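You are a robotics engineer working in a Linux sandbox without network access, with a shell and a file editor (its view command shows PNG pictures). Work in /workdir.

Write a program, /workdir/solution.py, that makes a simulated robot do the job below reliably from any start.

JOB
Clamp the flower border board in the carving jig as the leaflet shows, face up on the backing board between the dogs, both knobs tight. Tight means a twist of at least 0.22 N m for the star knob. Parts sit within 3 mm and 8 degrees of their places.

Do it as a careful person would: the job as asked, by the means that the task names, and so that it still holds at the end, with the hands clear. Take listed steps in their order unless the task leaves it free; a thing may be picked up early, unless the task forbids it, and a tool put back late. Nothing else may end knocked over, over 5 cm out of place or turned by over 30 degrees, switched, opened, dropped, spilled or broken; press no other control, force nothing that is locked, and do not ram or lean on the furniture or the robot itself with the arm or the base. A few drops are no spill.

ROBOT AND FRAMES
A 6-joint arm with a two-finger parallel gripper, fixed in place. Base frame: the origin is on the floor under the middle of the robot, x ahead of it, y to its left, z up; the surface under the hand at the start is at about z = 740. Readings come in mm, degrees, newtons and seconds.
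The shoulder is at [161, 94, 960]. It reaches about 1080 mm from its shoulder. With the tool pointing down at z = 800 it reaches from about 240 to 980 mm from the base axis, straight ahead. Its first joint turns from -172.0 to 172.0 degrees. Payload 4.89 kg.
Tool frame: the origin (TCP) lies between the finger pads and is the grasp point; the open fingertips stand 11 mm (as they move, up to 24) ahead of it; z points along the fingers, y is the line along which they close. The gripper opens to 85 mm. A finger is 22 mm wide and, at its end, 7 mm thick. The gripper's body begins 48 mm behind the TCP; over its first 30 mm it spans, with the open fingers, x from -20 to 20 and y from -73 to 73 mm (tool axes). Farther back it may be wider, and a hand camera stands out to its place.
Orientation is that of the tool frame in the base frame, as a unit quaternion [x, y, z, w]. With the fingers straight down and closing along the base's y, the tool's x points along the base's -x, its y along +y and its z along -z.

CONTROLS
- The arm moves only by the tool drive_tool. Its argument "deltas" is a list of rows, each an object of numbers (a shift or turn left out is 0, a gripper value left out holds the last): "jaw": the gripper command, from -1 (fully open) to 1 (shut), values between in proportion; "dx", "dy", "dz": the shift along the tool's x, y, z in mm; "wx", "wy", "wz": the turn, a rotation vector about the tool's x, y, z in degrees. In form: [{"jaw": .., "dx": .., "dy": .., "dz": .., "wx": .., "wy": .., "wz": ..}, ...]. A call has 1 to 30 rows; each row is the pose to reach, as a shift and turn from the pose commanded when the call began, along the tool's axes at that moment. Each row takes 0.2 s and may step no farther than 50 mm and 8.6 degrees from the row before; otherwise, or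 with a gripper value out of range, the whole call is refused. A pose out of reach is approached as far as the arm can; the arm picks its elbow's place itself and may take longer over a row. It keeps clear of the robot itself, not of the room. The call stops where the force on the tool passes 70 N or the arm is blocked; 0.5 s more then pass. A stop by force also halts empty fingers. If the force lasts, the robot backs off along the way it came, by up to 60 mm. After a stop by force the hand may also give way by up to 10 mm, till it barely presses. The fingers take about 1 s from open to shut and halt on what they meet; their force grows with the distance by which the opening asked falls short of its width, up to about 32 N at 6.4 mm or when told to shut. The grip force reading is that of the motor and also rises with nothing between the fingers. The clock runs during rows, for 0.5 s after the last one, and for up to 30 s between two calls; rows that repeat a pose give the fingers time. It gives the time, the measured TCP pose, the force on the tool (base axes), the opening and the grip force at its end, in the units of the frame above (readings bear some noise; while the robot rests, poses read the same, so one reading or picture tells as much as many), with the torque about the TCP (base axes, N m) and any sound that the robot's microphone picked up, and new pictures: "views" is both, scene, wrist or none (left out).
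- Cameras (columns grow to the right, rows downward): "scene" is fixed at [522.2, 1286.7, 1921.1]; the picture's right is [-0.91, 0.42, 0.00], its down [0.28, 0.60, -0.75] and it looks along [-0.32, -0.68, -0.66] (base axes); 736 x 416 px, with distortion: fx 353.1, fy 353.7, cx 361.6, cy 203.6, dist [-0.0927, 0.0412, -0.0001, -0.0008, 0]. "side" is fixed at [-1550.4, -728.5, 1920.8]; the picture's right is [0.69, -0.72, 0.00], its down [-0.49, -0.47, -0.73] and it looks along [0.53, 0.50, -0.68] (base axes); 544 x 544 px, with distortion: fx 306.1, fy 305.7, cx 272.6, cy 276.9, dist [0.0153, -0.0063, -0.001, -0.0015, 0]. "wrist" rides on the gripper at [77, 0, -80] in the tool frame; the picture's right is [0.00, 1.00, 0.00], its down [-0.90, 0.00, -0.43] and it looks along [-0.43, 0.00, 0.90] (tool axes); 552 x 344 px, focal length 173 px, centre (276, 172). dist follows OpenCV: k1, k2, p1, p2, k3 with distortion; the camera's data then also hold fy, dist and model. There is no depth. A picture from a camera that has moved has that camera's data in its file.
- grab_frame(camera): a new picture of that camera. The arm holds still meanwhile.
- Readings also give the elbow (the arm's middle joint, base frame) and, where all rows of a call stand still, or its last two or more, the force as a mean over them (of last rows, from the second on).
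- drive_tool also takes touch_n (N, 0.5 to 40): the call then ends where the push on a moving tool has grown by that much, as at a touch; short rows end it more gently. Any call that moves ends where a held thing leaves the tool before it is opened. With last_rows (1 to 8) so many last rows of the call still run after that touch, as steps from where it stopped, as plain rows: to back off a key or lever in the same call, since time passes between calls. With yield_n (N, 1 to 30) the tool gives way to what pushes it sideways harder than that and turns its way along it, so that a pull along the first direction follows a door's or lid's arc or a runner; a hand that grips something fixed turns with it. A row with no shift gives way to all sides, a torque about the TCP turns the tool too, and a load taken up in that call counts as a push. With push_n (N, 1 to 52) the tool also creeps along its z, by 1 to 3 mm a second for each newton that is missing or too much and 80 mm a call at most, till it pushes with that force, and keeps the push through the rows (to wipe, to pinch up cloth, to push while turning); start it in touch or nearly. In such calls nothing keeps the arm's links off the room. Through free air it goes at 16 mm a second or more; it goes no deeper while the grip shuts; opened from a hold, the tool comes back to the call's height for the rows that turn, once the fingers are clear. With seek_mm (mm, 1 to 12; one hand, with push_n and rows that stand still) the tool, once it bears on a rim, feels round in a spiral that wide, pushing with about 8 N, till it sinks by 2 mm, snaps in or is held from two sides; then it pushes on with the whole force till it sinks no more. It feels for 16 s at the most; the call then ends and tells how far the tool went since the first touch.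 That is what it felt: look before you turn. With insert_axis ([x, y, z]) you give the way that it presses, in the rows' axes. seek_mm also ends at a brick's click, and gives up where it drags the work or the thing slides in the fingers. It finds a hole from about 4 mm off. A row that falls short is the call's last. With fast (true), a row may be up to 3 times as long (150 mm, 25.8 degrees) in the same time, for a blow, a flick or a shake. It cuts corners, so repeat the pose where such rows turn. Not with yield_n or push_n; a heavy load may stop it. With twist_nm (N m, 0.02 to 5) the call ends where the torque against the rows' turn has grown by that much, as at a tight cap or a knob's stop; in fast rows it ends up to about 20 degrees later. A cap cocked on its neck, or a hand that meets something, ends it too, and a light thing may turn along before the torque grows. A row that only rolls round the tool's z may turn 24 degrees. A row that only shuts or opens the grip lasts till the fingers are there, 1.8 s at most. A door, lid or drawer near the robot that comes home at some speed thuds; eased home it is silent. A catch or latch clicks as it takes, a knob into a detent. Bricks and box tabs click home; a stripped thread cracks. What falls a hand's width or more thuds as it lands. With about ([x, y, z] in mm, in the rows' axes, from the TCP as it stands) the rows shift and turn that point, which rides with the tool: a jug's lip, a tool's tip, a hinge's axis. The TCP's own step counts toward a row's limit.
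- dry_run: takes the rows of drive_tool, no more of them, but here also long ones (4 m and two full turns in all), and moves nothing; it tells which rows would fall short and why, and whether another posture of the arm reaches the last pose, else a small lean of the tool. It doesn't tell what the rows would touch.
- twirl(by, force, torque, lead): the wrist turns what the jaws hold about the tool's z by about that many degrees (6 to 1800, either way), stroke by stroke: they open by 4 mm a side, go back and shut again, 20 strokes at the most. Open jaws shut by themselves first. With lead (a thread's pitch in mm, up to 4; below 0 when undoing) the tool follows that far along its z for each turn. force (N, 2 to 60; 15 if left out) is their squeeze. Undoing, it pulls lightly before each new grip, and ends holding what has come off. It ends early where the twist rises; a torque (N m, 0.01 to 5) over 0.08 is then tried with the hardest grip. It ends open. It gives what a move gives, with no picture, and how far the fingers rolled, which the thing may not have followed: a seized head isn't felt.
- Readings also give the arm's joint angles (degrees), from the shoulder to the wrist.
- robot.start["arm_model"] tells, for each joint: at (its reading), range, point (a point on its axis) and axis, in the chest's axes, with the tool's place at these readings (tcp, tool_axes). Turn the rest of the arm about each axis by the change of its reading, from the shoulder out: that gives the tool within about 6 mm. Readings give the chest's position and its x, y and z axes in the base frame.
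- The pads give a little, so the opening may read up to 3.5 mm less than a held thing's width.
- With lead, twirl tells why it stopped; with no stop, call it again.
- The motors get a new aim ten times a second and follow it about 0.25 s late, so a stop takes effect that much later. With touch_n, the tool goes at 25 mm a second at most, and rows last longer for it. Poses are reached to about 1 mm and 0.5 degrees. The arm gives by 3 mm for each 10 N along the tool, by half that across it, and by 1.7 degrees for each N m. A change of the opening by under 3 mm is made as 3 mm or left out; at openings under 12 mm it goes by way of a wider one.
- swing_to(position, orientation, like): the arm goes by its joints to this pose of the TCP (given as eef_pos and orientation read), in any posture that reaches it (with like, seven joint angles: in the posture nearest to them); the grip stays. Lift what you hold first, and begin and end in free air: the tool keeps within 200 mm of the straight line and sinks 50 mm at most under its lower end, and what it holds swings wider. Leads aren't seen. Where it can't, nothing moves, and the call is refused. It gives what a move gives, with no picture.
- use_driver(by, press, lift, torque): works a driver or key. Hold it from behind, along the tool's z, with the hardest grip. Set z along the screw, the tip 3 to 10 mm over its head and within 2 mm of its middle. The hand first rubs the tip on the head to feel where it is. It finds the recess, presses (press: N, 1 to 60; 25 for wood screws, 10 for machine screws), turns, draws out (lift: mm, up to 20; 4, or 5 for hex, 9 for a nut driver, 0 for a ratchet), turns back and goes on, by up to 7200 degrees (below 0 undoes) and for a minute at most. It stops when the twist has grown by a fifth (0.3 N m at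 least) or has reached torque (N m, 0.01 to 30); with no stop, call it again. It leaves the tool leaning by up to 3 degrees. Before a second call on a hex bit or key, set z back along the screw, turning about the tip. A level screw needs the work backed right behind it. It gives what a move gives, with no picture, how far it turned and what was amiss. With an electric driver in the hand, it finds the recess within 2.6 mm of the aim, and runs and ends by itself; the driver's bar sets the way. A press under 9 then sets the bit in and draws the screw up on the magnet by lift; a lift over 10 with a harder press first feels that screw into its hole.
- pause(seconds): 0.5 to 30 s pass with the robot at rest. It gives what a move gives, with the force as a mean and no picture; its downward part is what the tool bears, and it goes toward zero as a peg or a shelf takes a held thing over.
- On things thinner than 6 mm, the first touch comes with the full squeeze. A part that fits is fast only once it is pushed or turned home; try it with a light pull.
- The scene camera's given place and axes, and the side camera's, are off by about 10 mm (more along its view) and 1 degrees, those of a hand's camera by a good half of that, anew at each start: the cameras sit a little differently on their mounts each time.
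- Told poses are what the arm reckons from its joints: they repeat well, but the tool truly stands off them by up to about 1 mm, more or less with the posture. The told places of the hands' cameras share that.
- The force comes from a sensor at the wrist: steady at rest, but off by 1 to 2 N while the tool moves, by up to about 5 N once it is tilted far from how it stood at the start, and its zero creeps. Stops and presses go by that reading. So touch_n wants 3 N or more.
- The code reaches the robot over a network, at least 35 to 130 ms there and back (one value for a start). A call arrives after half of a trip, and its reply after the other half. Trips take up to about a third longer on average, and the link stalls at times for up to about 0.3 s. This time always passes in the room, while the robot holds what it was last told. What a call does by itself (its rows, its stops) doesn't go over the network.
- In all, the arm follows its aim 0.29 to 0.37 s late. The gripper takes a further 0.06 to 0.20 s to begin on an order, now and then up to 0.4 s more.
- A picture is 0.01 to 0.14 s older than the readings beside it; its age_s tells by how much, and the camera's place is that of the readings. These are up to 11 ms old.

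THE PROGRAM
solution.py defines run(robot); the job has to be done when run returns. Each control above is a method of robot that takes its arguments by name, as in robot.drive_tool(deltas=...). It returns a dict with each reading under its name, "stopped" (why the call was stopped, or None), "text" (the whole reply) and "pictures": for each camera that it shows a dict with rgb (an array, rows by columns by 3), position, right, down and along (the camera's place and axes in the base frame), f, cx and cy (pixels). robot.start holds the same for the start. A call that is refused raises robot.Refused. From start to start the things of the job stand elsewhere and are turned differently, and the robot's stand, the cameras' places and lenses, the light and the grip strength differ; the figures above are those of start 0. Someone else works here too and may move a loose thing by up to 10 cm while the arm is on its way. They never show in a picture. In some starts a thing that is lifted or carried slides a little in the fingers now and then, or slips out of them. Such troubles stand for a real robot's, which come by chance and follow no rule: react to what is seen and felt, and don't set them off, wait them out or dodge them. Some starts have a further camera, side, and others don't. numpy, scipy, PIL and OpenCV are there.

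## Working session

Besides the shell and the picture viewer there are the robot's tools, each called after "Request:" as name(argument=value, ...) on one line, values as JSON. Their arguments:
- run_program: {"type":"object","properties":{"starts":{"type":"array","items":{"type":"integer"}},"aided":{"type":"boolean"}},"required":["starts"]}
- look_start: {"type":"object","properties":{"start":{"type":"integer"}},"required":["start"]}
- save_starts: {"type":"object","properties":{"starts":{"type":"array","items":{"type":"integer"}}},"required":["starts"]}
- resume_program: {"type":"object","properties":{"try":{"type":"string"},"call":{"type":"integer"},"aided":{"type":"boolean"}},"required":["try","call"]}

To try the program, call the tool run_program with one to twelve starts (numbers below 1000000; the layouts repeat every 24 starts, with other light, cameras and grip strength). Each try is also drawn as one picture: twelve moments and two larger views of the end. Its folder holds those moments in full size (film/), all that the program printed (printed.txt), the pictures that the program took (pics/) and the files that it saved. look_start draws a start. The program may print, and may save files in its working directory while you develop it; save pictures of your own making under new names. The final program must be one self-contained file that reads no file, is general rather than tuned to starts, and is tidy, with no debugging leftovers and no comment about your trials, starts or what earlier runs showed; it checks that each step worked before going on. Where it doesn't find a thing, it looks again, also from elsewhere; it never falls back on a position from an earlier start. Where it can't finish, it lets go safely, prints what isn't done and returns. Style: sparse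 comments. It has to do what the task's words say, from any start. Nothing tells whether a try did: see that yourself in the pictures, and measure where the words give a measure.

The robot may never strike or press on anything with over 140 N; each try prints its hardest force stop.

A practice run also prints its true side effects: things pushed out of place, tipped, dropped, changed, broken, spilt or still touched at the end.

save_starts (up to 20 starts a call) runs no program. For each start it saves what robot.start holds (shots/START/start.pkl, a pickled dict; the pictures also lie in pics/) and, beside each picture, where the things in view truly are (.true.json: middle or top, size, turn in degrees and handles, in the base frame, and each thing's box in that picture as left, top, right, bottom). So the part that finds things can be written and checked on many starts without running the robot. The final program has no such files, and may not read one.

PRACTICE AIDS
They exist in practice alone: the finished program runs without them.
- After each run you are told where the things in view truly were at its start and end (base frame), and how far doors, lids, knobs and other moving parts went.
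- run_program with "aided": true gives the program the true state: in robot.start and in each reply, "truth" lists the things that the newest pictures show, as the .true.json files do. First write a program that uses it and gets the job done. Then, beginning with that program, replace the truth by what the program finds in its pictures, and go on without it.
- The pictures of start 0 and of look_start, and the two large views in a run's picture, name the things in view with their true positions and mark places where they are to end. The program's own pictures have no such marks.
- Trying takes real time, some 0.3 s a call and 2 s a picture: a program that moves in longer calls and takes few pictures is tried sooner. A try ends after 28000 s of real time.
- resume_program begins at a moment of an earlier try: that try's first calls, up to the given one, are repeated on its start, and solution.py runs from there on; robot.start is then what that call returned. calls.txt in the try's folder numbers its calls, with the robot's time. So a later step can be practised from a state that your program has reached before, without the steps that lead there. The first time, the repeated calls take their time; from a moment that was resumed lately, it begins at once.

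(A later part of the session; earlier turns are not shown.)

```bash
cd /workdir; for d in runs/01[2-9]* runs/02*; do echo "== $d"; grep -E "^cal|SLID|MOVED|LOST|now \[|BAD|NONE|NO PLAN|OFF|not seen|>" $d/out.txt | grep -v "sank and bears" | cut -c1-220; done
```

```text
== runs/012_start1
cal [8, 8, 8, 6, 8, 8] [ 696.9 -158.   766.1] 45.14 [-0.48  0.7  -2.83  0.05  0.05 -0.13] 0.09
    left 18.5 -> 0.0
    left 18.6 -> -0.3
    left 18.0 -> -0.1
   PLACED OFF [-2.2  0.7 -0.1] 0
    left 18.6 -> -0.4
   MOVED LATE [-42.  28.   0.]
    left -0.1 -> -0.1
    left -0.4 -> -0.4
    left -0.2 -> -0.2
   PLACED OFF [-2.  -0.4 -0.1] 0
    left -0.4 -> -0.4
    left 1.9 -> 1.9
    left 0.0 -> 0.0
== runs/012_start10
cal [8, 8, 0, 6, 0, 7] [ 268.  -554.7  765.6] 0.04 [-14.39   3.17  -7.41  -0.28   0.34  -0.02] 0.11
      > drive_tool 80.8 ['the tool went since the first touch: [0.0, 0.3, -0.1]']
    left 20.3 -> 20.2
   PLACED OFF [ 0.  -0.3 20.4] 0
      > drive_tool 122.5 ['the tool went since the first touch: [0.1, 0.2, -0.1]']
    left 20.1 -> 20.0
   PLACED OFF [ 0.   0.7 20.4] 0
      > drive_tool 163.8 ['the tool went since the first touch: [0.4, -0.1, 0.0]']
    left 20.2 -> 20.2
   PLACED OFF [ 0.   0.7 20.4] 0
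      > drive_tool 205.5 ['the tool went since the first touch: [0.1, -0.3, -0.2]']
    left 20.4 -> 20.2
   PLACED OFF [ 0.  -0.3 20.4] 0
      > drive_tool 247.5 ['the tool went since the first touch: [0.5, -0.3, -0.2]']
    left 20.4 -> 20.3
   PLACED OFF [ 0.  -1.4 20.4] 0
      > drive_tool 288.8 ['the tool went since the first touch: [0.7, 0.0, 0.0]']
    left 20.3 -> 20.2
   PLACED OFF [ 1.   0.6 20.4] 0
      > drive_tool 330.9 ['the tool went since the first touch: [0.2, 0.2, 0.0]']
    left 20.3 -> 20.2
   PLACED OFF [ 0.   0.6 20.4] 0
      > drive_tool 372.4 ['the tool went since the first touch: [0.9, 0.1, -0.2]']
    left 20.4 -> 20.0
   PLACED OFF [-1.   0.6 20.4] 0
      > drive_tool 414.9 ['the tool went since the first touch: [0.0, -0.2, -0.1]']
    left 20.3 -> 20.1
   PLACED OFF [-0.  -0.3 20.4] 0
   SLID near 441.0 [ 2.4 -0.6 17.4] tilt 0 at [-65. -41.  25.] w 23.5
      > drive_tool 459.0 ['the tool went since the first touch: [0.2, 0.0, -0.2]']
    left 38.7 -> 38.4
   PLACED OFF [-0.  -0.3 20.4] 0
NO PLAN bench dog [229.9909964  -36.46395528   5.36604032]
      > drive_tool 505.8 ['the tool went since the first touch: [0.3, -0.1, 0.0]']
    left 20.3 -> 20.3
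   PLACED OFF [-0.  -0.4 20.4] 0
   MOVED [-0. -6.  0.] -2.0
      > drive_tool 557.1 ['the tool went since the first touch: [0.4, 0.0, -0.1]']
    left 20.3 -> 20.2
   PLACED OFF [-0.  -0.4 20.4] 0
      > drive_tool 599.0 ['the tool went since the first touch: [0.5, 0.1, -0.1]']
    left 20.0 -> 19.9
   PLACED OFF [-0.  -0.4 20.4] 0
   SLID near 624.0 [ 1.   0.3 -0.5] tilt 17 at [ 1. -0. 45.] w 56.0
    left 33.4 -> 11.7
   PLACED OFF [10.  -1.3 15.4] 8
NONE LEFT pale backing board
   SLID near 664.7 [-1.6 -0.3 -1.6] tilt 14 at [-2. -0. 54.] w 56.0
      > drive_tool 683.5 ['the tool went since the first touch: [-4.8, -2.4, -2.0]']
    left 21.5 -> 18.6
   PLACED OFF [-6.  -2.3 28.4] 14
NONE LEFT flower border board
      > drive_tool 727.8 ['the tool went since the first touch: [0.8, -0.4, -0.2]']
    left 31.9 -> 31.8
   PLACED OFF [-3.  -0.4 22.4] 49
NO PLAN clamp bar [  34.93060613 -126.33299415  -17.63395968]
      > drive_tool 772.3 ['the tool went since the first touch: [0.6, 0.4, 0.0]']
    left 32.1 -> 32.3
   PLACED OFF [-4.  -0.2 21.4] 53
NONE LEFT clamp bar
NO PLAN star knob [-167.01831498  -50.19737     -14.63395968]
NO PLAN star knob [-167.01831498  -50.19737     -14.63395968]
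== runs/012_start11
cal [8, 8, 8, 4, 8, 8] [ 766.9 -228.9  766.1] 44.98 [ 2.38 -0.83  4.83  0.29 -0.53 -0.23] 0.13
    left 17.9 -> 0.0
    left 0.1 -> 0.1
    left -0.5 -> -0.5
    left -0.5 -> -0.5
    left -0.1 -> -0.1
    left 0.0 -> 0.0
   SLID over 197.4 [-1.7  0.1 -0.7] tilt 0 at [116.  -0.  88.] w 28.0
    left 0.1 -> 0.1
    left -0.5 -> -0.5
   MOVED LATE [-9. 98.  0.]
    left 0.0 -> 0.0
      > drive_tool 293.5 ['the tool went since the first touch: [-0.1, -0.3, -0.3]']
    left 8.3 -> 0.1
== runs/012_start19
cal [8, 8, 8, 4, 8, 8] [654.1 329.7 766.2] 90.18 [ 1.12  0.75  4.47 -0.23 -0.24 -0.44] 0.11
    left 0.3 -> 0.3
    left -0.4 -> -0.4
    left 18.3 -> -0.1
      > drive_tool 127.5 ['stopped in row 5: the held thing left the tool; the commanded pose is now the measured one']
   SLID over 127.5 [ 90.4 -26.6 100.1] tilt 0 at [65. 41.  5.] w 0.0
   LOST stopped in row 5: the held thing left the tool; the commanded pose is now the measured one
   now [('bench dog', [182.0, -113.0, -14.0], 90)]
NONE LEFT bench dog
   SLID over 148.4 [-0.4 -0.1  4.1] tilt 0 at [ 1.  0. 84.] w 56.1
    left -0.3 -> -0.3
    left -0.2 -> -0.2
    left -0.2 -> -0.2
    left -0.2 -> -0.2
NO PLAN star knob [-180.6348309     7.68006915  -15.1650077 ]
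NO PLAN star knob [-180.6348309     7.68006915  -15.1650077 ]
== runs/012_start2
cal [8, 7, 0, 4, 0, 8] [ 635.2 -147.8  765.9] 44.99 [ 7.73 -0.61 -2.74  0.32 -0.06  0.48] 0.08
      > drive_tool 79.0 ['the tool went since the first touch: [0.4, 0.2, -0.1]']
    left 20.1 -> 20.0
   PLACED OFF [ 0.3 -0.7 20.1] 0
      > drive_tool 119.4 ['the tool went since the first touch: [0.3, -0.1, 0.0]']
    left 20.1 -> 20.1
   PLACED OFF [-0.4 -0.  20.1] 0
      > drive_tool 159.7 ['the tool went since the first touch: [0.3, 1.1, 0.0]']
    left 20.1 -> 19.7
   PLACED OFF [ 1.   1.4 20.1] 0
      > drive_tool 199.9 ['the tool went since the first touch: [0.0, 0.4, -0.1]']
    left 20.1 -> 19.9
   PLACED OFF [-0.4 -0.  20.1] 0
      > drive_tool 241.3 ['the tool went since the first touch: [0.0, 0.3, -0.1]']
    left 20.0 -> 20.0
   PLACED OFF [ 0.4  0.7 20.1] 0
      > drive_tool 281.9 ['the tool went since the first touch: [0.1, 0.4, -0.1]']
    left 19.9 -> 19.9
   PLACED OFF [ 1.1  0.  20.1] 0
      > drive_tool 322.4 ['the tool went since the first touch: [0.0, 0.5, -0.1]']
    left 20.0 -> 19.9
   PLACED OFF [-0.3  0.  20.1] 0
      > drive_tool 363.2 ['the tool went since the first touch: [-0.1, 0.4, -0.1]']
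    left 20.2 -> 20.0
   PLACED OFF [ 1.1  0.  20.1] 0
      > drive_tool 404.8 ['the tool went since the first touch: [0.4, 1.0, 0.0]']
    left 20.0 -> 19.9
   PLACED OFF [ 0.3  0.7 20.1] 0
   SLID near 429.5 [ 1.9  0.6 16.7] tilt 0 at [-64. -41.  25.] w 23.9
      > drive_tool 448.3 ['the tool went since the first touch: [0.5, 0.1, -1.1]']
    left 36.0 -> 29.4
   PLACED OFF [ 0.3  0.7 20.1] 0
NO PLAN bench dog [203.31747582 -36.76452273   5.0527046 ]
      > drive_tool 493.4 ['the tool went since the first touch: [0.0, 0.4, 0.0]']
    left 20.1 -> 20.0
   PLACED OFF [-0.3 -0.  20.1] 0
   MOVED [ 1. -4.  0.] 9.0
      > drive_tool 543.7 ['the tool went since the first touch: [0.4, 0.4, -0.1]']
    left 20.0 -> 19.9
   PLACED OFF [ 1.1 -0.  20.1] 0
      > drive_tool 584.7 ['the tool went since the first touch: [0.7, 0.0, 0.0]']
    left 20.0 -> 20.1
   PLACED OFF [-0.3 -0.  20.1] 0
   SLID near 608.9 [ 1.  -1.1 -0.3] tilt 17 at [-1. -1. 45.] w 56.0
      > drive_tool 627.4 ['the tool went since the first touch: [-1.5, 3.0, -4.9]']
    left 34.3 -> 29.4
   PLACED OFF [-1.   3.5 35.1] 19
NONE LEFT pale backing board
NO PLAN flower border board [-158.0335185   125.11956822  -15.9472954 ]
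NO PLAN clamp bar [-247.82564193   38.1346582   -17.9472954 ]
NO PLAN clamp bar [-247.82564193   38.1346582   -17.9472954 ]
   BAD GRIP 0.0
   BAD GRIP 0.0
   BAD GRIP 0.0
   BAD GRIP 0.0
   BAD GRIP 0.0
   BAD GRIP 0.0
    left 0.9 -> 0.9
   PLACED OFF [ -73.9 -129.4  -80.9] 51
    left 1.0 -> 1.0
   PLACED OFF [-14.6 -64.4 -58.9] 180
== runs/012_start23
== runs/012_start3
cal [8, 7, 4, 4, 0, 7] [ 757.4 -166.8  766.2] 44.98 [-14.72  -5.49  -3.82  -0.23   0.73   0.54] 0.09
      > drive_tool 83.9 ['the tool went since the first touch: [-0.1, 0.2, 0.0]']
    left 19.4 -> 19.3
   PLACED OFF [ 0.3 -0.6 19.8] 0
      > drive_tool 127.1 ['the tool went since the first touch: [0.0, -0.4, -0.1]']
    left 19.7 -> 19.6
   PLACED OFF [ 0.3  0.8 19.8] 0
      > drive_tool 170.0 ['the tool went since the first touch: [-0.2, -0.4, -0.2]']
    left 19.6 -> 19.4
   PLACED OFF [-0.4 -1.3 19.8] 0
      > drive_tool 213.2 ['the tool went since the first touch: [0.2, -0.3, 0.0]']
    left 19.7 -> 19.6
   PLACED OFF [ 0.3 -0.6 19.8] 0
      > drive_tool 257.1 ['the tool went since the first touch: [0.1, -0.1, 0.0]']
    left 19.6 -> 19.6
   PLACED OFF [-0.3  0.2 19.8] 0
      > drive_tool 300.4 ['the tool went since the first touch: [-0.1, -0.3, -0.1]']
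    left 19.6 -> 19.6
   PLACED OFF [-0.3  0.2 19.8] 0
      > drive_tool 344.3 ['the tool went since the first touch: [0.2, -0.2, 0.0]']
    left 19.4 -> 19.4
   PLACED OFF [-1.  -0.5 19.8] 0
      > drive_tool 387.7 ['the tool went since the first touch: [0.1, 0.4, -0.1]']
    left 19.8 -> 19.7
   PLACED OFF [ 1.1  0.2 19.8] 0
      > drive_tool 431.8 ['the tool went since the first touch: [0.5, -0.3, -0.2]']
    left 19.5 -> 19.3
   PLACED OFF [ 0.3 -0.6 19.8] 0
   SLID near 459.4 [ 1.4  0.1 18.4] tilt 0 at [-65. -42.  25.] w 23.2
      > drive_tool 478.0 ['the tool went since the first touch: [-0.7, 0.3, 0.4]']
    left 38.2 -> 38.8
   PLACED OFF [ 0.3 -0.6 19.8] 0
NO PLAN bench dog [230.16065164 -37.97927763   4.79201265]
      > drive_tool 526.5 ['the tool went since the first touch: [0.0, 0.0, -0.1]']
    left 19.7 -> 19.6
   PLACED OFF [ 1.1  0.1 19.8] 0
   MOVED [-41. -48. -63.] 80.0
      > drive_tool 580.0 ['the tool went since the first touch: [0.2, -0.3, -0.1]']
    left 19.5 -> 19.3
   PLACED OFF [ 0.4  0.8 19.8] 0
      > drive_tool 623.5 ['the tool went since the first touch: [-0.1, 0.0, -0.1]']
    left 19.6 -> 19.5
   PLACED OFF [-0.3  0.1 19.8] 0
   SLID near 650.1 [-1.   0.2 -0.6] tilt 17 at [ 1.  0. 46.] w 56.1
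    left 33.3 -> -2.4
   PLACED OFF [ 8.1 -1.3 -0.2] 0
   SLID near 693.2 [ 0.6 -0.3 -0.5] tilt 17 at [ 1.  0. 45.] w 56.1
    left 33.6 -> -1.9
   PLACED OFF [10.2 -2.  -0.2] 0
   SLID near 735.5 [-1.8  0.5 -0. ] tilt 17 at [ 2.  1. 45.] w 56.1
    left 33.6 -> -1.5
   PLACED OFF [10.9  0.1 -0.2] 0
   SLID near 777.0 [-0.1 -0.2 -0.6] tilt 17 at [-0.  0. 46.] w 56.1
    left 33.5 -> -2.3
   PLACED OFF [ 9.5 -1.3 -0.2] 0
   SLID near 822.0 [ 1.3 -0.4 -0.7] tilt 14 at [ 1.  0. 52.] w 56.1
      > drive_tool 840.5 ['the tool went since the first touch: [4.2, -1.6, -2.8]']
    left 24.4 -> 21.5
   PLACED OFF [ 2.5 -4.1 25.8] 14
NONE LEFT flower border board
NO PLAN clamp bar [  83.82298435 -137.73040359  -18.20798735]
NO PLAN clamp bar [  83.82298435 -137.73040359  -18.20798735]
    left 8.6 -> 0.6
   PLACED OFF [-18.    3.  -23.2] 0
   BAD GRIP 0.0
   BAD GRIP 0.0
   BAD GRIP 0.0
   BAD GRIP 0.0
   BAD GRIP 0.0
   BAD GRIP 0.0
   BAD GRIP 0.0
== runs/012_start4
cal [8, 8, 4, 6, 0, 8] [ 811.6 -185.6  765.9] 44.89 [11.84  2.75  8.5   0.21 -0.42 -0.36] 0.08
      > drive_tool 81.4 ['the tool went since the first touch: [0.6, 0.3, 0.0]']
    left 19.8 -> 19.8
   PLACED OFF [ 0.6 -0.  20.1] 0
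      > drive_tool 123.3 ['the tool went since the first touch: [-0.3, 0.0, 0.0]']
    left 20.2 -> 20.2
   PLACED OFF [-0.1 -0.7 20.1] 0
      > drive_tool 165.1 ['the tool went since the first touch: [0.0, 0.4, -0.1]']
    left 20.2 -> 20.0
   PLACED OFF [-0.8 -0.  20.1] 0
      > drive_tool 206.9 ['the tool went since the first touch: [0.3, 0.0, 0.0]']
    left 19.9 -> 19.9
   PLACED OFF [ 1.3 -0.7 20.1] 0
      > drive_tool 249.3 ['the tool went since the first touch: [-0.1, 0.2, 0.0]']
    left 20.1 -> 20.1
   PLACED OFF [-0.  -0.5 20.1] 0
      > drive_tool 291.5 ['the tool went since the first touch: [-0.2, -0.1, 0.0]']
    left 19.9 -> 19.9
   PLACED OFF [-0.   0.9 20.1] 0
      > drive_tool 333.4 ['the tool went since the first touch: [0.2, 0.5, -0.1]']
    left 19.7 -> 19.6
   PLACED OFF [ 0.7  0.2 20.1] 0
      > drive_tool 375.5 ['the tool went since the first touch: [0.3, 0.1, -0.1]']
    left 20.2 -> 20.1
   PLACED OFF [-0.7  0.2 20.1] 0
      > drive_tool 418.7 ['the tool went since the first touch: [0.5, 0.2, -0.1]']
    left 20.2 -> 19.9
   PLACED OFF [ 1.4 -0.8 20.1] 0
   SLID near 444.4 [-2.8  0.  17.8] tilt 0 at [-64. -42.  25.] w 23.2
      > drive_tool 462.9 ['the tool went since the first touch: [0.4, 0.4, 0.0]']
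    left 37.5 -> 37.5
   PLACED OFF [ 1.4 -0.8 20.1] 0
NO PLAN bench dog [205.12859896 -35.58071524   5.07317549]
      > drive_tool 509.2 ['the tool went since the first touch: [0.0, -0.1, 0.0]']
    left 20.2 -> 20.2
   PLACED OFF [ 0.1 -0.5 20.1] 0
      > drive_tool 554.0 ['the tool went since the first touch: [-0.1, -0.2, 0.0]']
    left 20.1 -> 20.1
   PLACED OFF [ 0.1 -0.5 20.1] 0
      > drive_tool 596.2 ['the tool went since the first touch: [0.2, -0.2, 0.0]']
    left 20.2 -> 20.1
   PLACED OFF [ 0.1 -0.5 20.1] 0
      > drive_tool 638.8 ['the tool went since the first touch: [0.0, -0.1, 0.0]']
    left 20.0 -> 20.0
   PLACED OFF [-0.6  0.2 20.1] 0
   SLID near 664.8 [ 0.2  0.6 -0.5] tilt 17 at [ 1. -1. 46.] w 55.9
      > drive_tool 683.5 ['the tool went since the first touch: [-1.6, 0.7, -2.4]']
    left 33.9 -> 31.4
   PLACED OFF [-0.   2.2 34.1] 18
NONE LEFT pale backing board
   MOVED LATE [74. -8.  0.]
   SLID near 724.4 [-0.6  0.3 -0. ] tilt 14 at [-1. -1. 53.] w 55.9
      > drive_tool 742.9 ['the tool went since the first touch: [1.1, -4.4, -4.7]']
    left 27.2 -> 22.6
   PLACED OFF [-2.8 -4.9 24.1] 15
NONE LEFT flower border board
NO PLAN clamp bar [-333.78085165   12.88168302  -17.92682451]
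NO PLAN clamp bar [-333.78085165   12.88168302  -17.92682451]
   BAD GRIP 0.0
    left 22.5 -> 1.4
   PLACED OFF [ 16.4  -0.4 -16.9] 90
      > drive_tool 837.6 ['the tool went since the first touch: [6.8, 6.0, -4.8]']
    left 9.0 -> 4.4
      > drive_tool 840.2 ['heard: thud']
   PLACED OFF [99. 99. 99.] None
NONE LEFT star knob
NONE LEFT star knob
== runs/012_start5
cal [8, 8, 8, 6, 8, 8] [ 730.3 -194.   766.1] 45.06 [ 0.2  -2.05 -1.23 -0.32  0.71  0.2 ] 0.13
    left -0.2 -> -0.2
    left 18.1 -> 0.0
    left 0.0 -> 0.0
    left -0.2 -> -0.2
    left -0.1 -> -0.1
    left 0.1 -> 0.1
    left -0.2 -> -0.2
    left -0.2 -> -0.2
    left 0.4 -> 0.4
    left 0.4 -> 0.4
== runs/012_start6
cal [8, 8, 8, 4, 8, 8] [ 730.5 -193.9  765.5] 44.94 [ 1.56  1.88  0.2  -0.16  0.16 -0.11] 0.12
    left 0.5 -> 0.5
      > drive_tool 102.8 ['the tool went since the first touch: [0.5, 0.8, -1.0]']
    left 19.0 -> -0.7
    left 18.6 -> 0.4
    left 0.5 -> 0.5
    left 0.2 -> 0.2
    left 0.5 -> 0.5
    left 0.2 -> 0.2
   MOVED LATE [-21.  65.   0.]
    left 0.3 -> 0.3
   SLID over 278.5 [ 0.1 -0.2  4.3] tilt 0 at [118.   0.  85.] w 34.6
    left 1.4 -> 1.4
    left 1.2 -> 1.2
== runs/012_start7
cal [8, 8, 0, 6, 0, 8] [ 686.5 -168.2  766.3] 45.04 [-9.74  1.94  2.93 -0.54 -0.31  0.06] 0.13
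      > drive_tool 80.2 ['the tool went since the first touch: [0.2, -0.1, 0.0]']
    left 19.5 -> 19.5
   PLACED OFF [-0.2  0.6 19.7] 0
      > drive_tool 122.0 ['the tool went since the first touch: [-0.2, 0.1, -0.1]']
    left 19.5 -> 19.4
   PLACED OFF [ 0.5 -0.1 19.7] 0
      > drive_tool 164.0 ['the tool went since the first touch: [-0.1, 0.1, -0.1]']
    left 19.8 -> 19.7
   PLACED OFF [ 0.5 -0.1 19.7] 0
      > drive_tool 205.5 ['the tool went since the first touch: [0.0, 0.0, -0.1]']
    left 19.6 -> 19.6
   PLACED OFF [-0.3 -0.8 19.7] 0
      > drive_tool 247.7 ['the tool went since the first touch: [0.0, 0.3, 0.0]']
    left 19.7 -> 19.7
   PLACED OFF [ 0.6 -0.2 19.7] 0
      > drive_tool 289.5 ['the tool went since the first touch: [0.7, 0.6, 0.0]']
    left 19.8 -> 19.5
   PLACED OFF [ 0.6 -0.2 19.7] 0
      > drive_tool 331.5 ['the tool went since the first touch: [-0.2, 0.4, 0.0]']
    left 19.5 -> 19.5
   PLACED OFF [-0.1  0.5 19.7] 0
      > drive_tool 373.6 ['the tool went since the first touch: [-0.2, 0.0, -0.2]']
    left 19.1 -> 19.0
   PLACED OFF [ 0.6 -0.2 19.7] 0
      > drive_tool 416.5 ['the tool went since the first touch: [0.1, -0.1, -0.1]']
    left 19.4 -> 19.3
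   PLACED OFF [ 0.4 -0.1 19.7] 0
   SLID near 443.1 [ 2.6 -0.2 17.9] tilt 0 at [-65. -41.  25.] w 23.1
      > drive_tool 461.6 ['the tool went since the first touch: [0.6, -0.6, 0.1]']
    left 37.8 -> 38.1
   PLACED OFF [ 0.4 -0.1 19.7] 0
NO PLAN bench dog [231.68698521 -36.36496661   4.7026468 ]
      > drive_tool 508.4 ['the tool went since the first touch: [0.1, 0.1, 0.0]']
    left 19.5 -> 19.5
   PLACED OFF [-0.2 -0.9 19.7] 0
   MOVED [-0. -4.  1.] 6.0
      > drive_tool 560.6 ['the tool went since the first touch: [-0.1, -0.1, 0.0]']
    left 20.0 -> 19.9
   PLACED OFF [ 0.5  1.2 19.7] 0
      > drive_tool 602.5 ['the tool went since the first touch: [0.3, -0.1, -0.1]']
    left 19.8 -> 19.7
   PLACED OFF [-0.2 -0.9 19.7] 0
   SLID near 627.5 [ 0.7 -0.5 -0.5] tilt 17 at [ 0. -0. 46.] w 56.1
      > drive_tool 646.1 ['the tool went since the first touch: [-3.0, -1.4, -2.5]']
    left 33.3 -> 30.7
   PLACED OFF [-1.6  2.  34.7] 19
NONE LEFT pale backing board
NO PLAN flower border board [-132.37302004  124.37492443  -16.2973532 ]
NO PLAN clamp bar [-275.271065     24.05469344  -18.2973532 ]
NO PLAN clamp bar [-275.271065     24.05469344  -18.2973532 ]
    left 1.1 -> 1.1
   PLACED OFF [  38.7 -109.9  -75.3] 130
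NONE LEFT star knob
NONE LEFT star knob
== runs/012_start9
cal [8, 8, 4, 5, 0, 8] [ 721.6 -131.8  766.3] 45.05 [-9.58 -1.65 10.02 -0.02  0.13  0.35] 0.08
      > drive_tool 80.9 ['the tool went since the first touch: [-0.1, 0.4, 0.0]']
    left 19.5 -> 19.5
   PLACED OFF [ 0.8  0.3 19.7] 0
      > drive_tool 122.9 ['the tool went since the first touch: [-0.2, 0.0, 0.0]']
    left 19.3 -> 19.3
   PLACED OFF [ 0.1 -0.4 19.7] 0
      > drive_tool 164.6 ['the tool went since the first touch: [0.1, 0.3, 0.0]']
    left 19.7 -> 19.7
   PLACED OFF [ 0.8  0.3 19.7] 0
      > drive_tool 206.0 ['the tool went since the first touch: [0.5, 0.3, 0.0]']
    left 19.7 -> 19.7
   PLACED OFF [ 0.8  0.3 19.7] 0
      > drive_tool 248.1 ['the tool went since the first touch: [-0.1, -0.2, 0.0]']
    left 19.5 -> 19.5
   PLACED OFF [-0.5  0.2 19.7] 0
      > drive_tool 290.0 ['the tool went since the first touch: [-0.2, 0.5, -0.1]']
    left 19.6 -> 19.7
   PLACED OFF [ 0.9  0.2 19.7] 0
      > drive_tool 331.8 ['the tool went since the first touch: [0.0, 0.1, -0.1]']
    left 19.6 -> 19.5
   PLACED OFF [ 0.9  0.2 19.7] 0
      > drive_tool 373.9 ['the tool went since the first touch: [0.0, -0.1, -0.1]']
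    left 19.6 -> 19.5
   PLACED OFF [ 0.2  0.9 19.7] 0
      > drive_tool 416.5 ['the tool went since the first touch: [0.2, 0.1, 0.0]']
    left 19.7 -> 19.7
   PLACED OFF [ 1.4 -0.4 19.7] 0
   SLID near 442.7 [ 1.7  1.1 20.2] tilt 0 at [-63. -42.  25.] w 23.6
      > drive_tool 461.2 ['the tool went since the first touch: [0.4, 0.4, -0.4]']
    left 38.7 -> 38.4
   PLACED OFF [ 1.4 -0.4 19.7] 0
NO PLAN bench dog [230.5962026  -37.38827861   4.65245841]
      > drive_tool 507.0 ['the tool went since the first touch: [0.6, 0.1, 0.0]']
    left 19.6 -> 19.6
   PLACED OFF [ 0.1 -0.5 19.7] 0
   MOVED [-43. -32. -63.] -161.0
      > drive_tool 557.7 ['the tool went since the first touch: [0.1, -0.1, 0.0]']
    left 19.6 -> 19.5
   PLACED OFF [-0.6 -1.2 19.7] 0
      > drive_tool 599.8 ['the tool went since the first touch: [0.2, -0.2, 0.0]']
    left 19.7 -> 19.7
   PLACED OFF [ 0.1 -0.5 19.7] 0
   MOVED LATE [28. 13.  0.]
   SLID near 638.5 [-0.1  0.4 -0.6] tilt 17 at [ 0. -0. 46.] w 56.1
      > drive_tool 657.1 ['the tool went since the first touch: [-0.7, -4.3, -1.5]']
    left 33.4 -> 31.7
   PLACED OFF [-2.7 -3.3 34.7] 19
NONE LEFT pale backing board
   SLID near 684.1 [-1.5  0.4 -0.5] tilt 14 at [ 2.  1. 52.] w 56.1
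      > drive_tool 702.6 ['the tool went since the first touch: [0.8, -4.8, -0.9]']
    left 25.1 -> 24.3
   PLACED OFF [-1.3 -3.3 26.7] 14
NONE LEFT flower border board
NO PLAN clamp bar [-284.77643972   98.08142114  -18.34754159]
NO PLAN clamp bar [-284.77643972   98.08142114  -18.34754159]
    left 8.4 -> 0.3
   PLACED OFF [-26.   17.9 -19.3] 51
    left 8.6 -> 1.9
   PLACED OFF [-16.8 -12.5 -17.3] 90
NONE LEFT star knob
NONE LEFT star knob
== runs/02*grep: runs/012_start23/out.txt: No such file or directory
grep: runs/02*/out.txt: No such file or directory
```

```bash
cd /workdir; ls runs/012_start23 runs/012_start23/pics | head -30; sed -n '1,14p;60280,60283p' runs/012_start23/calls.txt; head -c 600 runs/012_start23/printed.txt; ls src dev; df -h . | tail -1
```

```text
runs/012_start23:
calls.txt
film
film.png
pics
printed.txt
solution.py

runs/012_start23/pics:
000_scene.json
000_scene.png
000_side.json
000_side.png
000_wrist.json
000_wrist.png
003_wrist.json
003_wrist.png
005_wrist.json
005_wrist.png
1 14.9 s drive_tool
2 15.0 s grab_frame
3 17.0 s drive_tool
4 17.1 s grab_frame
5 21.9 s drive_tool
6 23.8 s drive_tool
7 24.7 s drive_tool
8 25.7 s drive_tool
9 26.7 s drive_tool
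10 27.6 s drive_tool
11 28.6 s drive_tool
12 29.6 s drive_tool
13 30.6 s drive_tool
14 31.5 s drive_tool
60280 57544.4 s drive_tool
60281 57545.4 s drive_tool
60282 57546.3 s drive_tool
60283 57547.4 s drive_tool
dev:
ba0.py
ba1.py
base.py
cal12.pkl
col.py
fm.py
m.py
ov.py
t1.py
tr.py
truthjob.py

src:
a_head.py
b_view.py
c_arm.py
d_model.py
/dev/vda        252G  3.0G   79G   4% /
```

View /workdir/runs/012_start23/film.png

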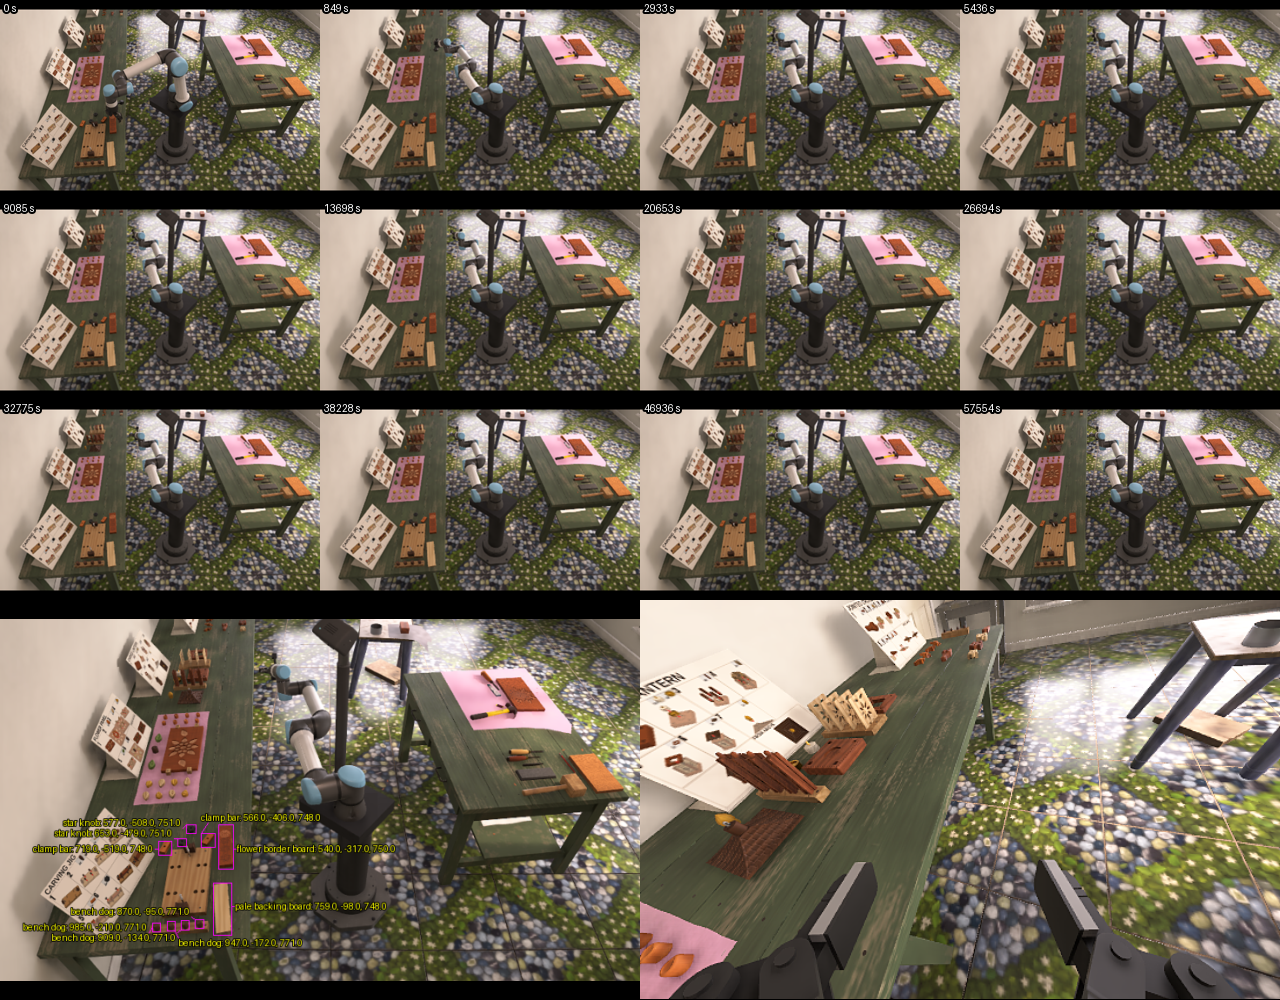

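```bash
cd /workdir && ls . src dev runs && cat src/a_head.py src/b_view.py
```

```text
.:
dev
pics
runs
shots
solution.py
src
start0
v

dev:
ba0.py
ba1.py
base.py
cal12.pkl
col.py
fm.py
m.py
ov.py
t1.py
tr.py
truthjob.py

runs:
003_start10
004_start0
005_start12
006_start12
007_start12
008_start12
009_start12
010_start12
011_start8
012_start1
012_start10
012_start11
012_start19
012_start2
012_start23
012_start3
012_start4
012_start5
012_start6
012_start7
012_start9

src:
a_head.py
b_view.py
c_arm.py
d_model.py
"""Clamp the flower border board in the carving jig.

Lengths are in mm and angles in degrees. The jig frame has its origin on top of the plate, in
its middle, with x towards the dog rack and y towards the bench's front edge.
"""
import itertools
from dataclasses import dataclass

import cv2
import numpy as np
from scipy.ndimage import map_coordinates
from scipy.optimize import least_squares
from scipy.spatial.transform import Rotation

BENCH_HEIGHT = 740.0
BENCH = -26.0
PLATE = (160.0, 85.5)
HOLES = np.array([[x, y, 0.0] for x in (-65, 65) for y in (-69.6, -41, 41, 69.6)])
HOLE_RADIUS = 7.5
STUD_X, STUD_TOP = 118.0, 67.0
RACK_X, RACK_Y = 218.0, -10.0

DOWN = np.diag([-1.0, 1.0, -1.0])
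UP = np.array([0.0, 0.0, 1.0])


class Trouble(Exception):
    """The job cannot go on."""


def turn(vector):
    return Rotation.from_rotvec(vector, degrees=True).as_matrix()


def yawed(angle):
    return turn([0, 0, angle])


def hand_axes(yaw, tilt=0.0):
    """Tool axes with the camera facing along yaw; a positive tilt lowers the camera."""
    return yawed(yaw) @ DOWN @ turn([0, -tilt, 0])


def wrap(angle, period=360.0):
    return (angle + period / 2) % period - period / 2


def heading(vector):
    return float(np.degrees(np.arctan2(vector[1], vector[0])))


def corners(x0, x1, y0, y1, z0, z1):
    return np.array(list(itertools.product((x0, x1), (y0, y1), (z0, z1))), float)


def fingertip(opening):
    """How far the fingertips stand ahead of the TCP."""
    return 11 + 0.925 * (np.sqrt(57.15 ** 2 - (opening / 2 - 4.9) ** 2) - 43.04)


@dataclass
class Pose:
    p: np.ndarray
    R: np.ndarray

    def __call__(self, points):
        return np.asarray(points, float) @ self.R.T + self.p

    def __matmul__(self, other):
        return Pose(self(other.p), self.R @ other.R)

    def inverse(self):
        return Pose(-self.R.T @ self.p, self.R.T)

    def shifted(self, by):
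        return Pose(self.p + by, self.R)

    def nudged(self, by):
        """Shifted by by[:3] and turned by by[3:] along its own axes."""
        return self @ Pose(np.asarray(by[:3], float), turn(by[3:]))


def flat_pose(x, y, z, yaw=0.0):
    return Pose(np.array([x, y, z], float), yawed(yaw))


# ---------------------------------------------------------------- pictures

class View:
    """A picture with its camera's pose in the frame that is worked in."""

    def __init__(self, picture, tool=None, opening=85.0):
        self.rgb = np.ascontiguousarray(picture["rgb"])
        axes = np.array([picture[key] for key in ("right", "down", "along")], float).T
        self.told = Pose(np.array(picture["position"], float), Rotation.from_matrix(axes).as_matrix())
        self.told_tool = tool
        self.camera, self.tool = self.told, tool
        self.opening = opening
        self.focal = np.array([picture["f"], picture.get("fy", picture["f"])], float)
        self.centre = np.array([picture["cx"], picture["cy"]], float)
        self.dist = picture.get("dist")
        self.height, self.width = self.rgb.shape[:2]
        self.smooth = cv2.GaussianBlur(self.rgb.astype(np.float32), (0, 0), 0.6)
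        self.free = self.gripper_mask()

    def place(self, frame, mount):
        """Refer the view to a frame, with the camera's error on its mount taken out."""
        self.camera = frame.inverse() @ self.told.nudged(mount)
        self.tool = frame.inverse() @ self.told_tool
        self.free = self.gripper_mask()
        return self

    def project(self, points, camera=None):
        local = (camera or self.camera).inverse()(points)
        xy = local[..., :2] / np.maximum(local[..., 2:], 1e-3)
        if self.dist is not None:
            r2 = np.minimum((xy ** 2).sum(-1, keepdims=True), 2.5)
            xy = xy * (1 + self.dist[0] * r2 + self.dist[1] * r2 ** 2)
        return xy * self.focal + self.centre

    def on_plane(self, pixels, z, camera=None):
        camera = camera or self.camera
        xy = (np.asarray(pixels, float) - self.centre) / self.focal
        rays = np.concatenate([xy, np.ones_like(xy[..., :1])], -1) @ camera.R.T
        return camera.p + rays * ((z - camera.p[2]) / np.minimum(rays[..., 2], -1e-6))[..., None]

    def gripper_mask(self):
        free = np.ones((self.height, self.width), np.uint8)
        if self.tool is None:
            return free
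        half, tip = self.opening / 2, fingertip(self.opening)
        slack = 6.0 if self.camera is self.told else 0.7
        shapes = [corners(-20, 20, -45, 45, -70, -56)]
        for side in ([1, 1, 1], [1, -1, 1]):
            shapes += [corners(-11, 11, half - slack, half + 7.5 + slack, tip - 40, tip + slack) * side,
                       corners(-8, 8, half, half + 14 + slack, tip - 45, tip - 12 + slack) * side,
                       np.r_[corners(-15, 15, half, half + 34, tip - 62, tip - 42 + slack),
                             corners(-20, 20, 14, 78, -95, -70)] * side]
        for shape in shapes:
            outline = cv2.convexHull(np.round(self.project(self.tool(shape))).astype(np.int32))
            cv2.fillConvexPoly(free, outline, 0)
        free[int(self.project(self.tool([0, 0, -62]))[1]):] = 0
        return cv2.erode(free, np.ones((3, 3), np.uint8))

    def sees(self, pixels):
        u, v = np.moveaxis(np.round(pixels).astype(int), -1, 0)
        inside = (u > 0) & (v > 0) & (u < self.width - 1) & (v < self.height - 1)
        return inside & (self.free[np.where(inside, v, 0), np.where(inside, u, 0)] > 0)

    def sample(self, image, pixels):
        where = np.clip(pixels, -9, 9999).astype(np.float32)
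        flat = cv2.remap(image, where.reshape(where.shape[0], -1, 2), None, cv2.INTER_LINEAR)
        return flat.reshape(pixels.shape[:-1] + image.shape[2:])


def shades(rgb):
    """Colours as log red/green, log green/blue and log brightness."""
    rgb = np.asarray(rgb, np.float32) + 3
    return np.log(np.stack([rgb[..., 0] / rgb[..., 1], rgb[..., 1] / rgb[..., 2], rgb.mean(-1)], -1))


def grid(xs, ys, z):
    x, y = np.meshgrid(xs, ys)
    return np.stack([x, y, np.full_like(x, z, float)], -1)


# ---------------------------------------------------------------- finding the jig

def jig_template(yaw, step):
    span = np.arange(-35, 36) * step
    x, y, _ = np.moveaxis(grid(span, span, 0) @ yawed(yaw), -1, 0)
    plate = (abs(x) < PLATE[0]) & (abs(y) < PLATE[1])
    used = (abs(x) < PLATE[0] + 22) & (abs(y) < PLATE[1] + 28)
    heel = (abs(abs(x) - 146) < 20) & (abs(y) < 26)
    hole = (abs(abs(x) - 65) < 8) & (abs(abs(y) - 55) < 22) & (abs(abs(y) - 55) > 7)
    return [np.float32(part) for part in (plate, plate & ~heel, plate & ~heel & ~hole, used)]


def jig_guesses(view, step=6):
    """Likely (score, frame) pairs for the jig, from a picture of any camera."""
    z = BENCH_HEIGHT - BENCH
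    span = np.arange(-1200, 1201, step)
    places = grid(span, span, z)
    pixels = view.project(places)
    seen = view.sees(pixels).astype(np.float32)
    layers = np.moveaxis(view.sample(shades(view.smooth), pixels) - np.float32([0, 0.3, 4.5]), -1, 0) * seen
    best, best_yaw = np.zeros(seen.shape), np.zeros(seen.shape)
    for yaw in range(0, 180, 6):
        *patterns, used = jig_template(yaw, step)

        def gather(image, weights):
            return cv2.filter2D(image, -1, weights * used, borderType=cv2.BORDER_CONSTANT)

        count = np.maximum(gather(seen, 1), 1)
        score = np.clip(count / used.sum() / 0.7, 0, 1) * (np.linalg.norm(places[..., :2], axis=2) < 1050)
        for layer, pattern in zip(layers, patterns):
            mean, share = gather(layer, 1) / count, gather(seen, pattern) / count
            spread = np.maximum(gather(layer * layer, 1) / count - mean ** 2, 0.003)
            common = gather(layer, pattern) / count - mean * share
            score *= np.cbrt(np.clip(common / np.sqrt(spread * np.maximum(share - share ** 2, 0.15)), 0, 1))
        best_yaw[score > best] = yaw
        best = np.maximum(best, score)
    guesses = []
    for _ in range(3):
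        row, column = np.unravel_index(best.argmax(), best.shape)
        frame = flat_pose(span[column], span[row], z, best_yaw[row, column])
        if frame.inverse()([0, 0, 0])[1] < 0:
            frame = frame.nudged([0, 0, 0, 0, 0, 180])
        guesses.append((float(best[row, column]), frame))
        cv2.circle(best, (int(column), int(row)), 120 // step, 0, -1)
    return guesses


def ranked_guesses(views):
    """Frames where the jig may be, those first that several pictures agree on."""
    guesses = [guess for view in views for guess in jig_guesses(view) if guess[0] > 0.3]

    def merit(guess):
        return guess[0] + sum(score ** 2 for score, frame in guesses if np.linalg.norm(frame.p - guess[1].p) < 90)

    frames = []
    for _, frame in sorted(guesses, key=merit, reverse=True):
        if all(np.linalg.norm(frame.p - other.p) > 90 for other in frames):
            frames.append(frame)
    return frames


def dark_spots(view):
    """Places on the plate's plane where the picture shows something like a dog hole."""
    red = view.smooth[..., 0]
    around = cv2.medianBlur(view.rgb[..., 0].copy(), 41)
    count, _, stats, middles = cv2.connectedComponentsWithStats((red < 0.6 * around).astype(np.uint8))
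    spots = []
    for (_, _, wide, high, area), middle in zip(stats[1:count], middles[1:count]):
        if area > 12 and area > 0.5 * wide * high and view.sees(middle):
            spot, right, below = view.on_plane(middle + np.array([[0, 0], [1, 0], [0, 1]]), 0)
            if 90 < area * np.linalg.norm(np.cross(right - spot, below - spot)) < 300:
                spots.append(spot)
    return np.reshape(spots, (-1, 3))


def match_holes(view):
    """The jig's pose in the view's frame by its pattern of holes, or None."""
    spots = dark_spots(view)
    best, found = (5, 0), None
    for a, b in itertools.permutations(spots, 2):
        for i, j in ((1, 5), (2, 6), (0, 4), (3, 7)):
            yaw = heading(b - a)
            if abs(np.linalg.norm(b - a) - 130) < 10 and abs(yaw) < 40:
                pose = Pose((a + b) / 2 - yawed(yaw) @ (HOLES[i] + HOLES[j]) / 2, yawed(yaw))
                gaps = np.linalg.norm(pose(HOLES)[:, None] - spots, axis=2).min(1)
                merit = ((gaps < 6).sum(), -np.minimum(gaps, 6).sum())
                if merit > best:
                    best, found = merit, pose
    return found


def hole_rims(view):
    """(hole, pixels on its rim) for each hole that shows clearly."""
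    angles = np.linspace(0, 2 * np.pi, 24, endpoint=False)
    ring = np.c_[np.cos(angles), np.sin(angles), 0 * angles]
    steps = np.arange(-3, 3.01, 0.25)
    rims = []
    for spot in dark_spots(view):
        gaps = np.linalg.norm(HOLES - spot, axis=1)
        rim = view.project(spot + HOLE_RADIUS * ring)
        along = np.roll(rim, -1, 0) - np.roll(rim, 1, 0)
        normal = along[:, ::-1] * [1, -1] / np.linalg.norm(along, axis=1, keepdims=True)
        normal *= np.sign(((rim - rim.mean(0)) * normal).sum())
        if gaps.min() > 13 or not view.sees(rim + 3 * normal).all():
            continue
        lines = rim[:, None] + normal[:, None] * steps[:, None]
        slope = np.gradient(map_coordinates(view.smooth[..., 0], lines.T[::-1], order=3).T, axis=1)
        peak = slope.max(1, keepdims=True)
        if peak.min() > max(0.3 * np.median(peak), 1.0):
            weight = np.maximum(slope - 0.6 * peak, 0)
            rims.append((HOLES[gaps.argmin()], rim + normal * (weight @ steps / weight.sum(1))[:, None]))
    return rims


def calibrate(sightings, frame, mount):
    """Fit the jig's frame and the camera's error on its mount to (view, rims) pairs."""
    def unpack(x):
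        return frame.nudged([*x[:3], 0, 0, x[3]]), x[4:10]

    def misfit(x):
        jig, error = unpack(x)
        parts = [0.25 * error / [4, 4, 4, 0.5, 0.5, 0.5], [0.25 * (jig.p[2] - BENCH_HEIGHT + BENCH) / 0.5]]
        for view, rims in sightings:
            camera = jig.inverse() @ view.told.nudged(error)
            for hole, rim in rims:
                off = view.on_plane(rim, 0, camera) - hole
                radial = np.linalg.norm(off, axis=1)
                parts.append(2 * ((radial - radial.mean()) @ (off / radial[:, None]))[:2] / len(rim))
        return np.concatenate(parts)

    fit = least_squares(misfit, np.r_[np.zeros(4), mount], loss="soft_l1", f_scale=0.5)
    return *unpack(fit.x), float(np.sqrt(np.mean(fit.fun[7:] ** 2)))
```

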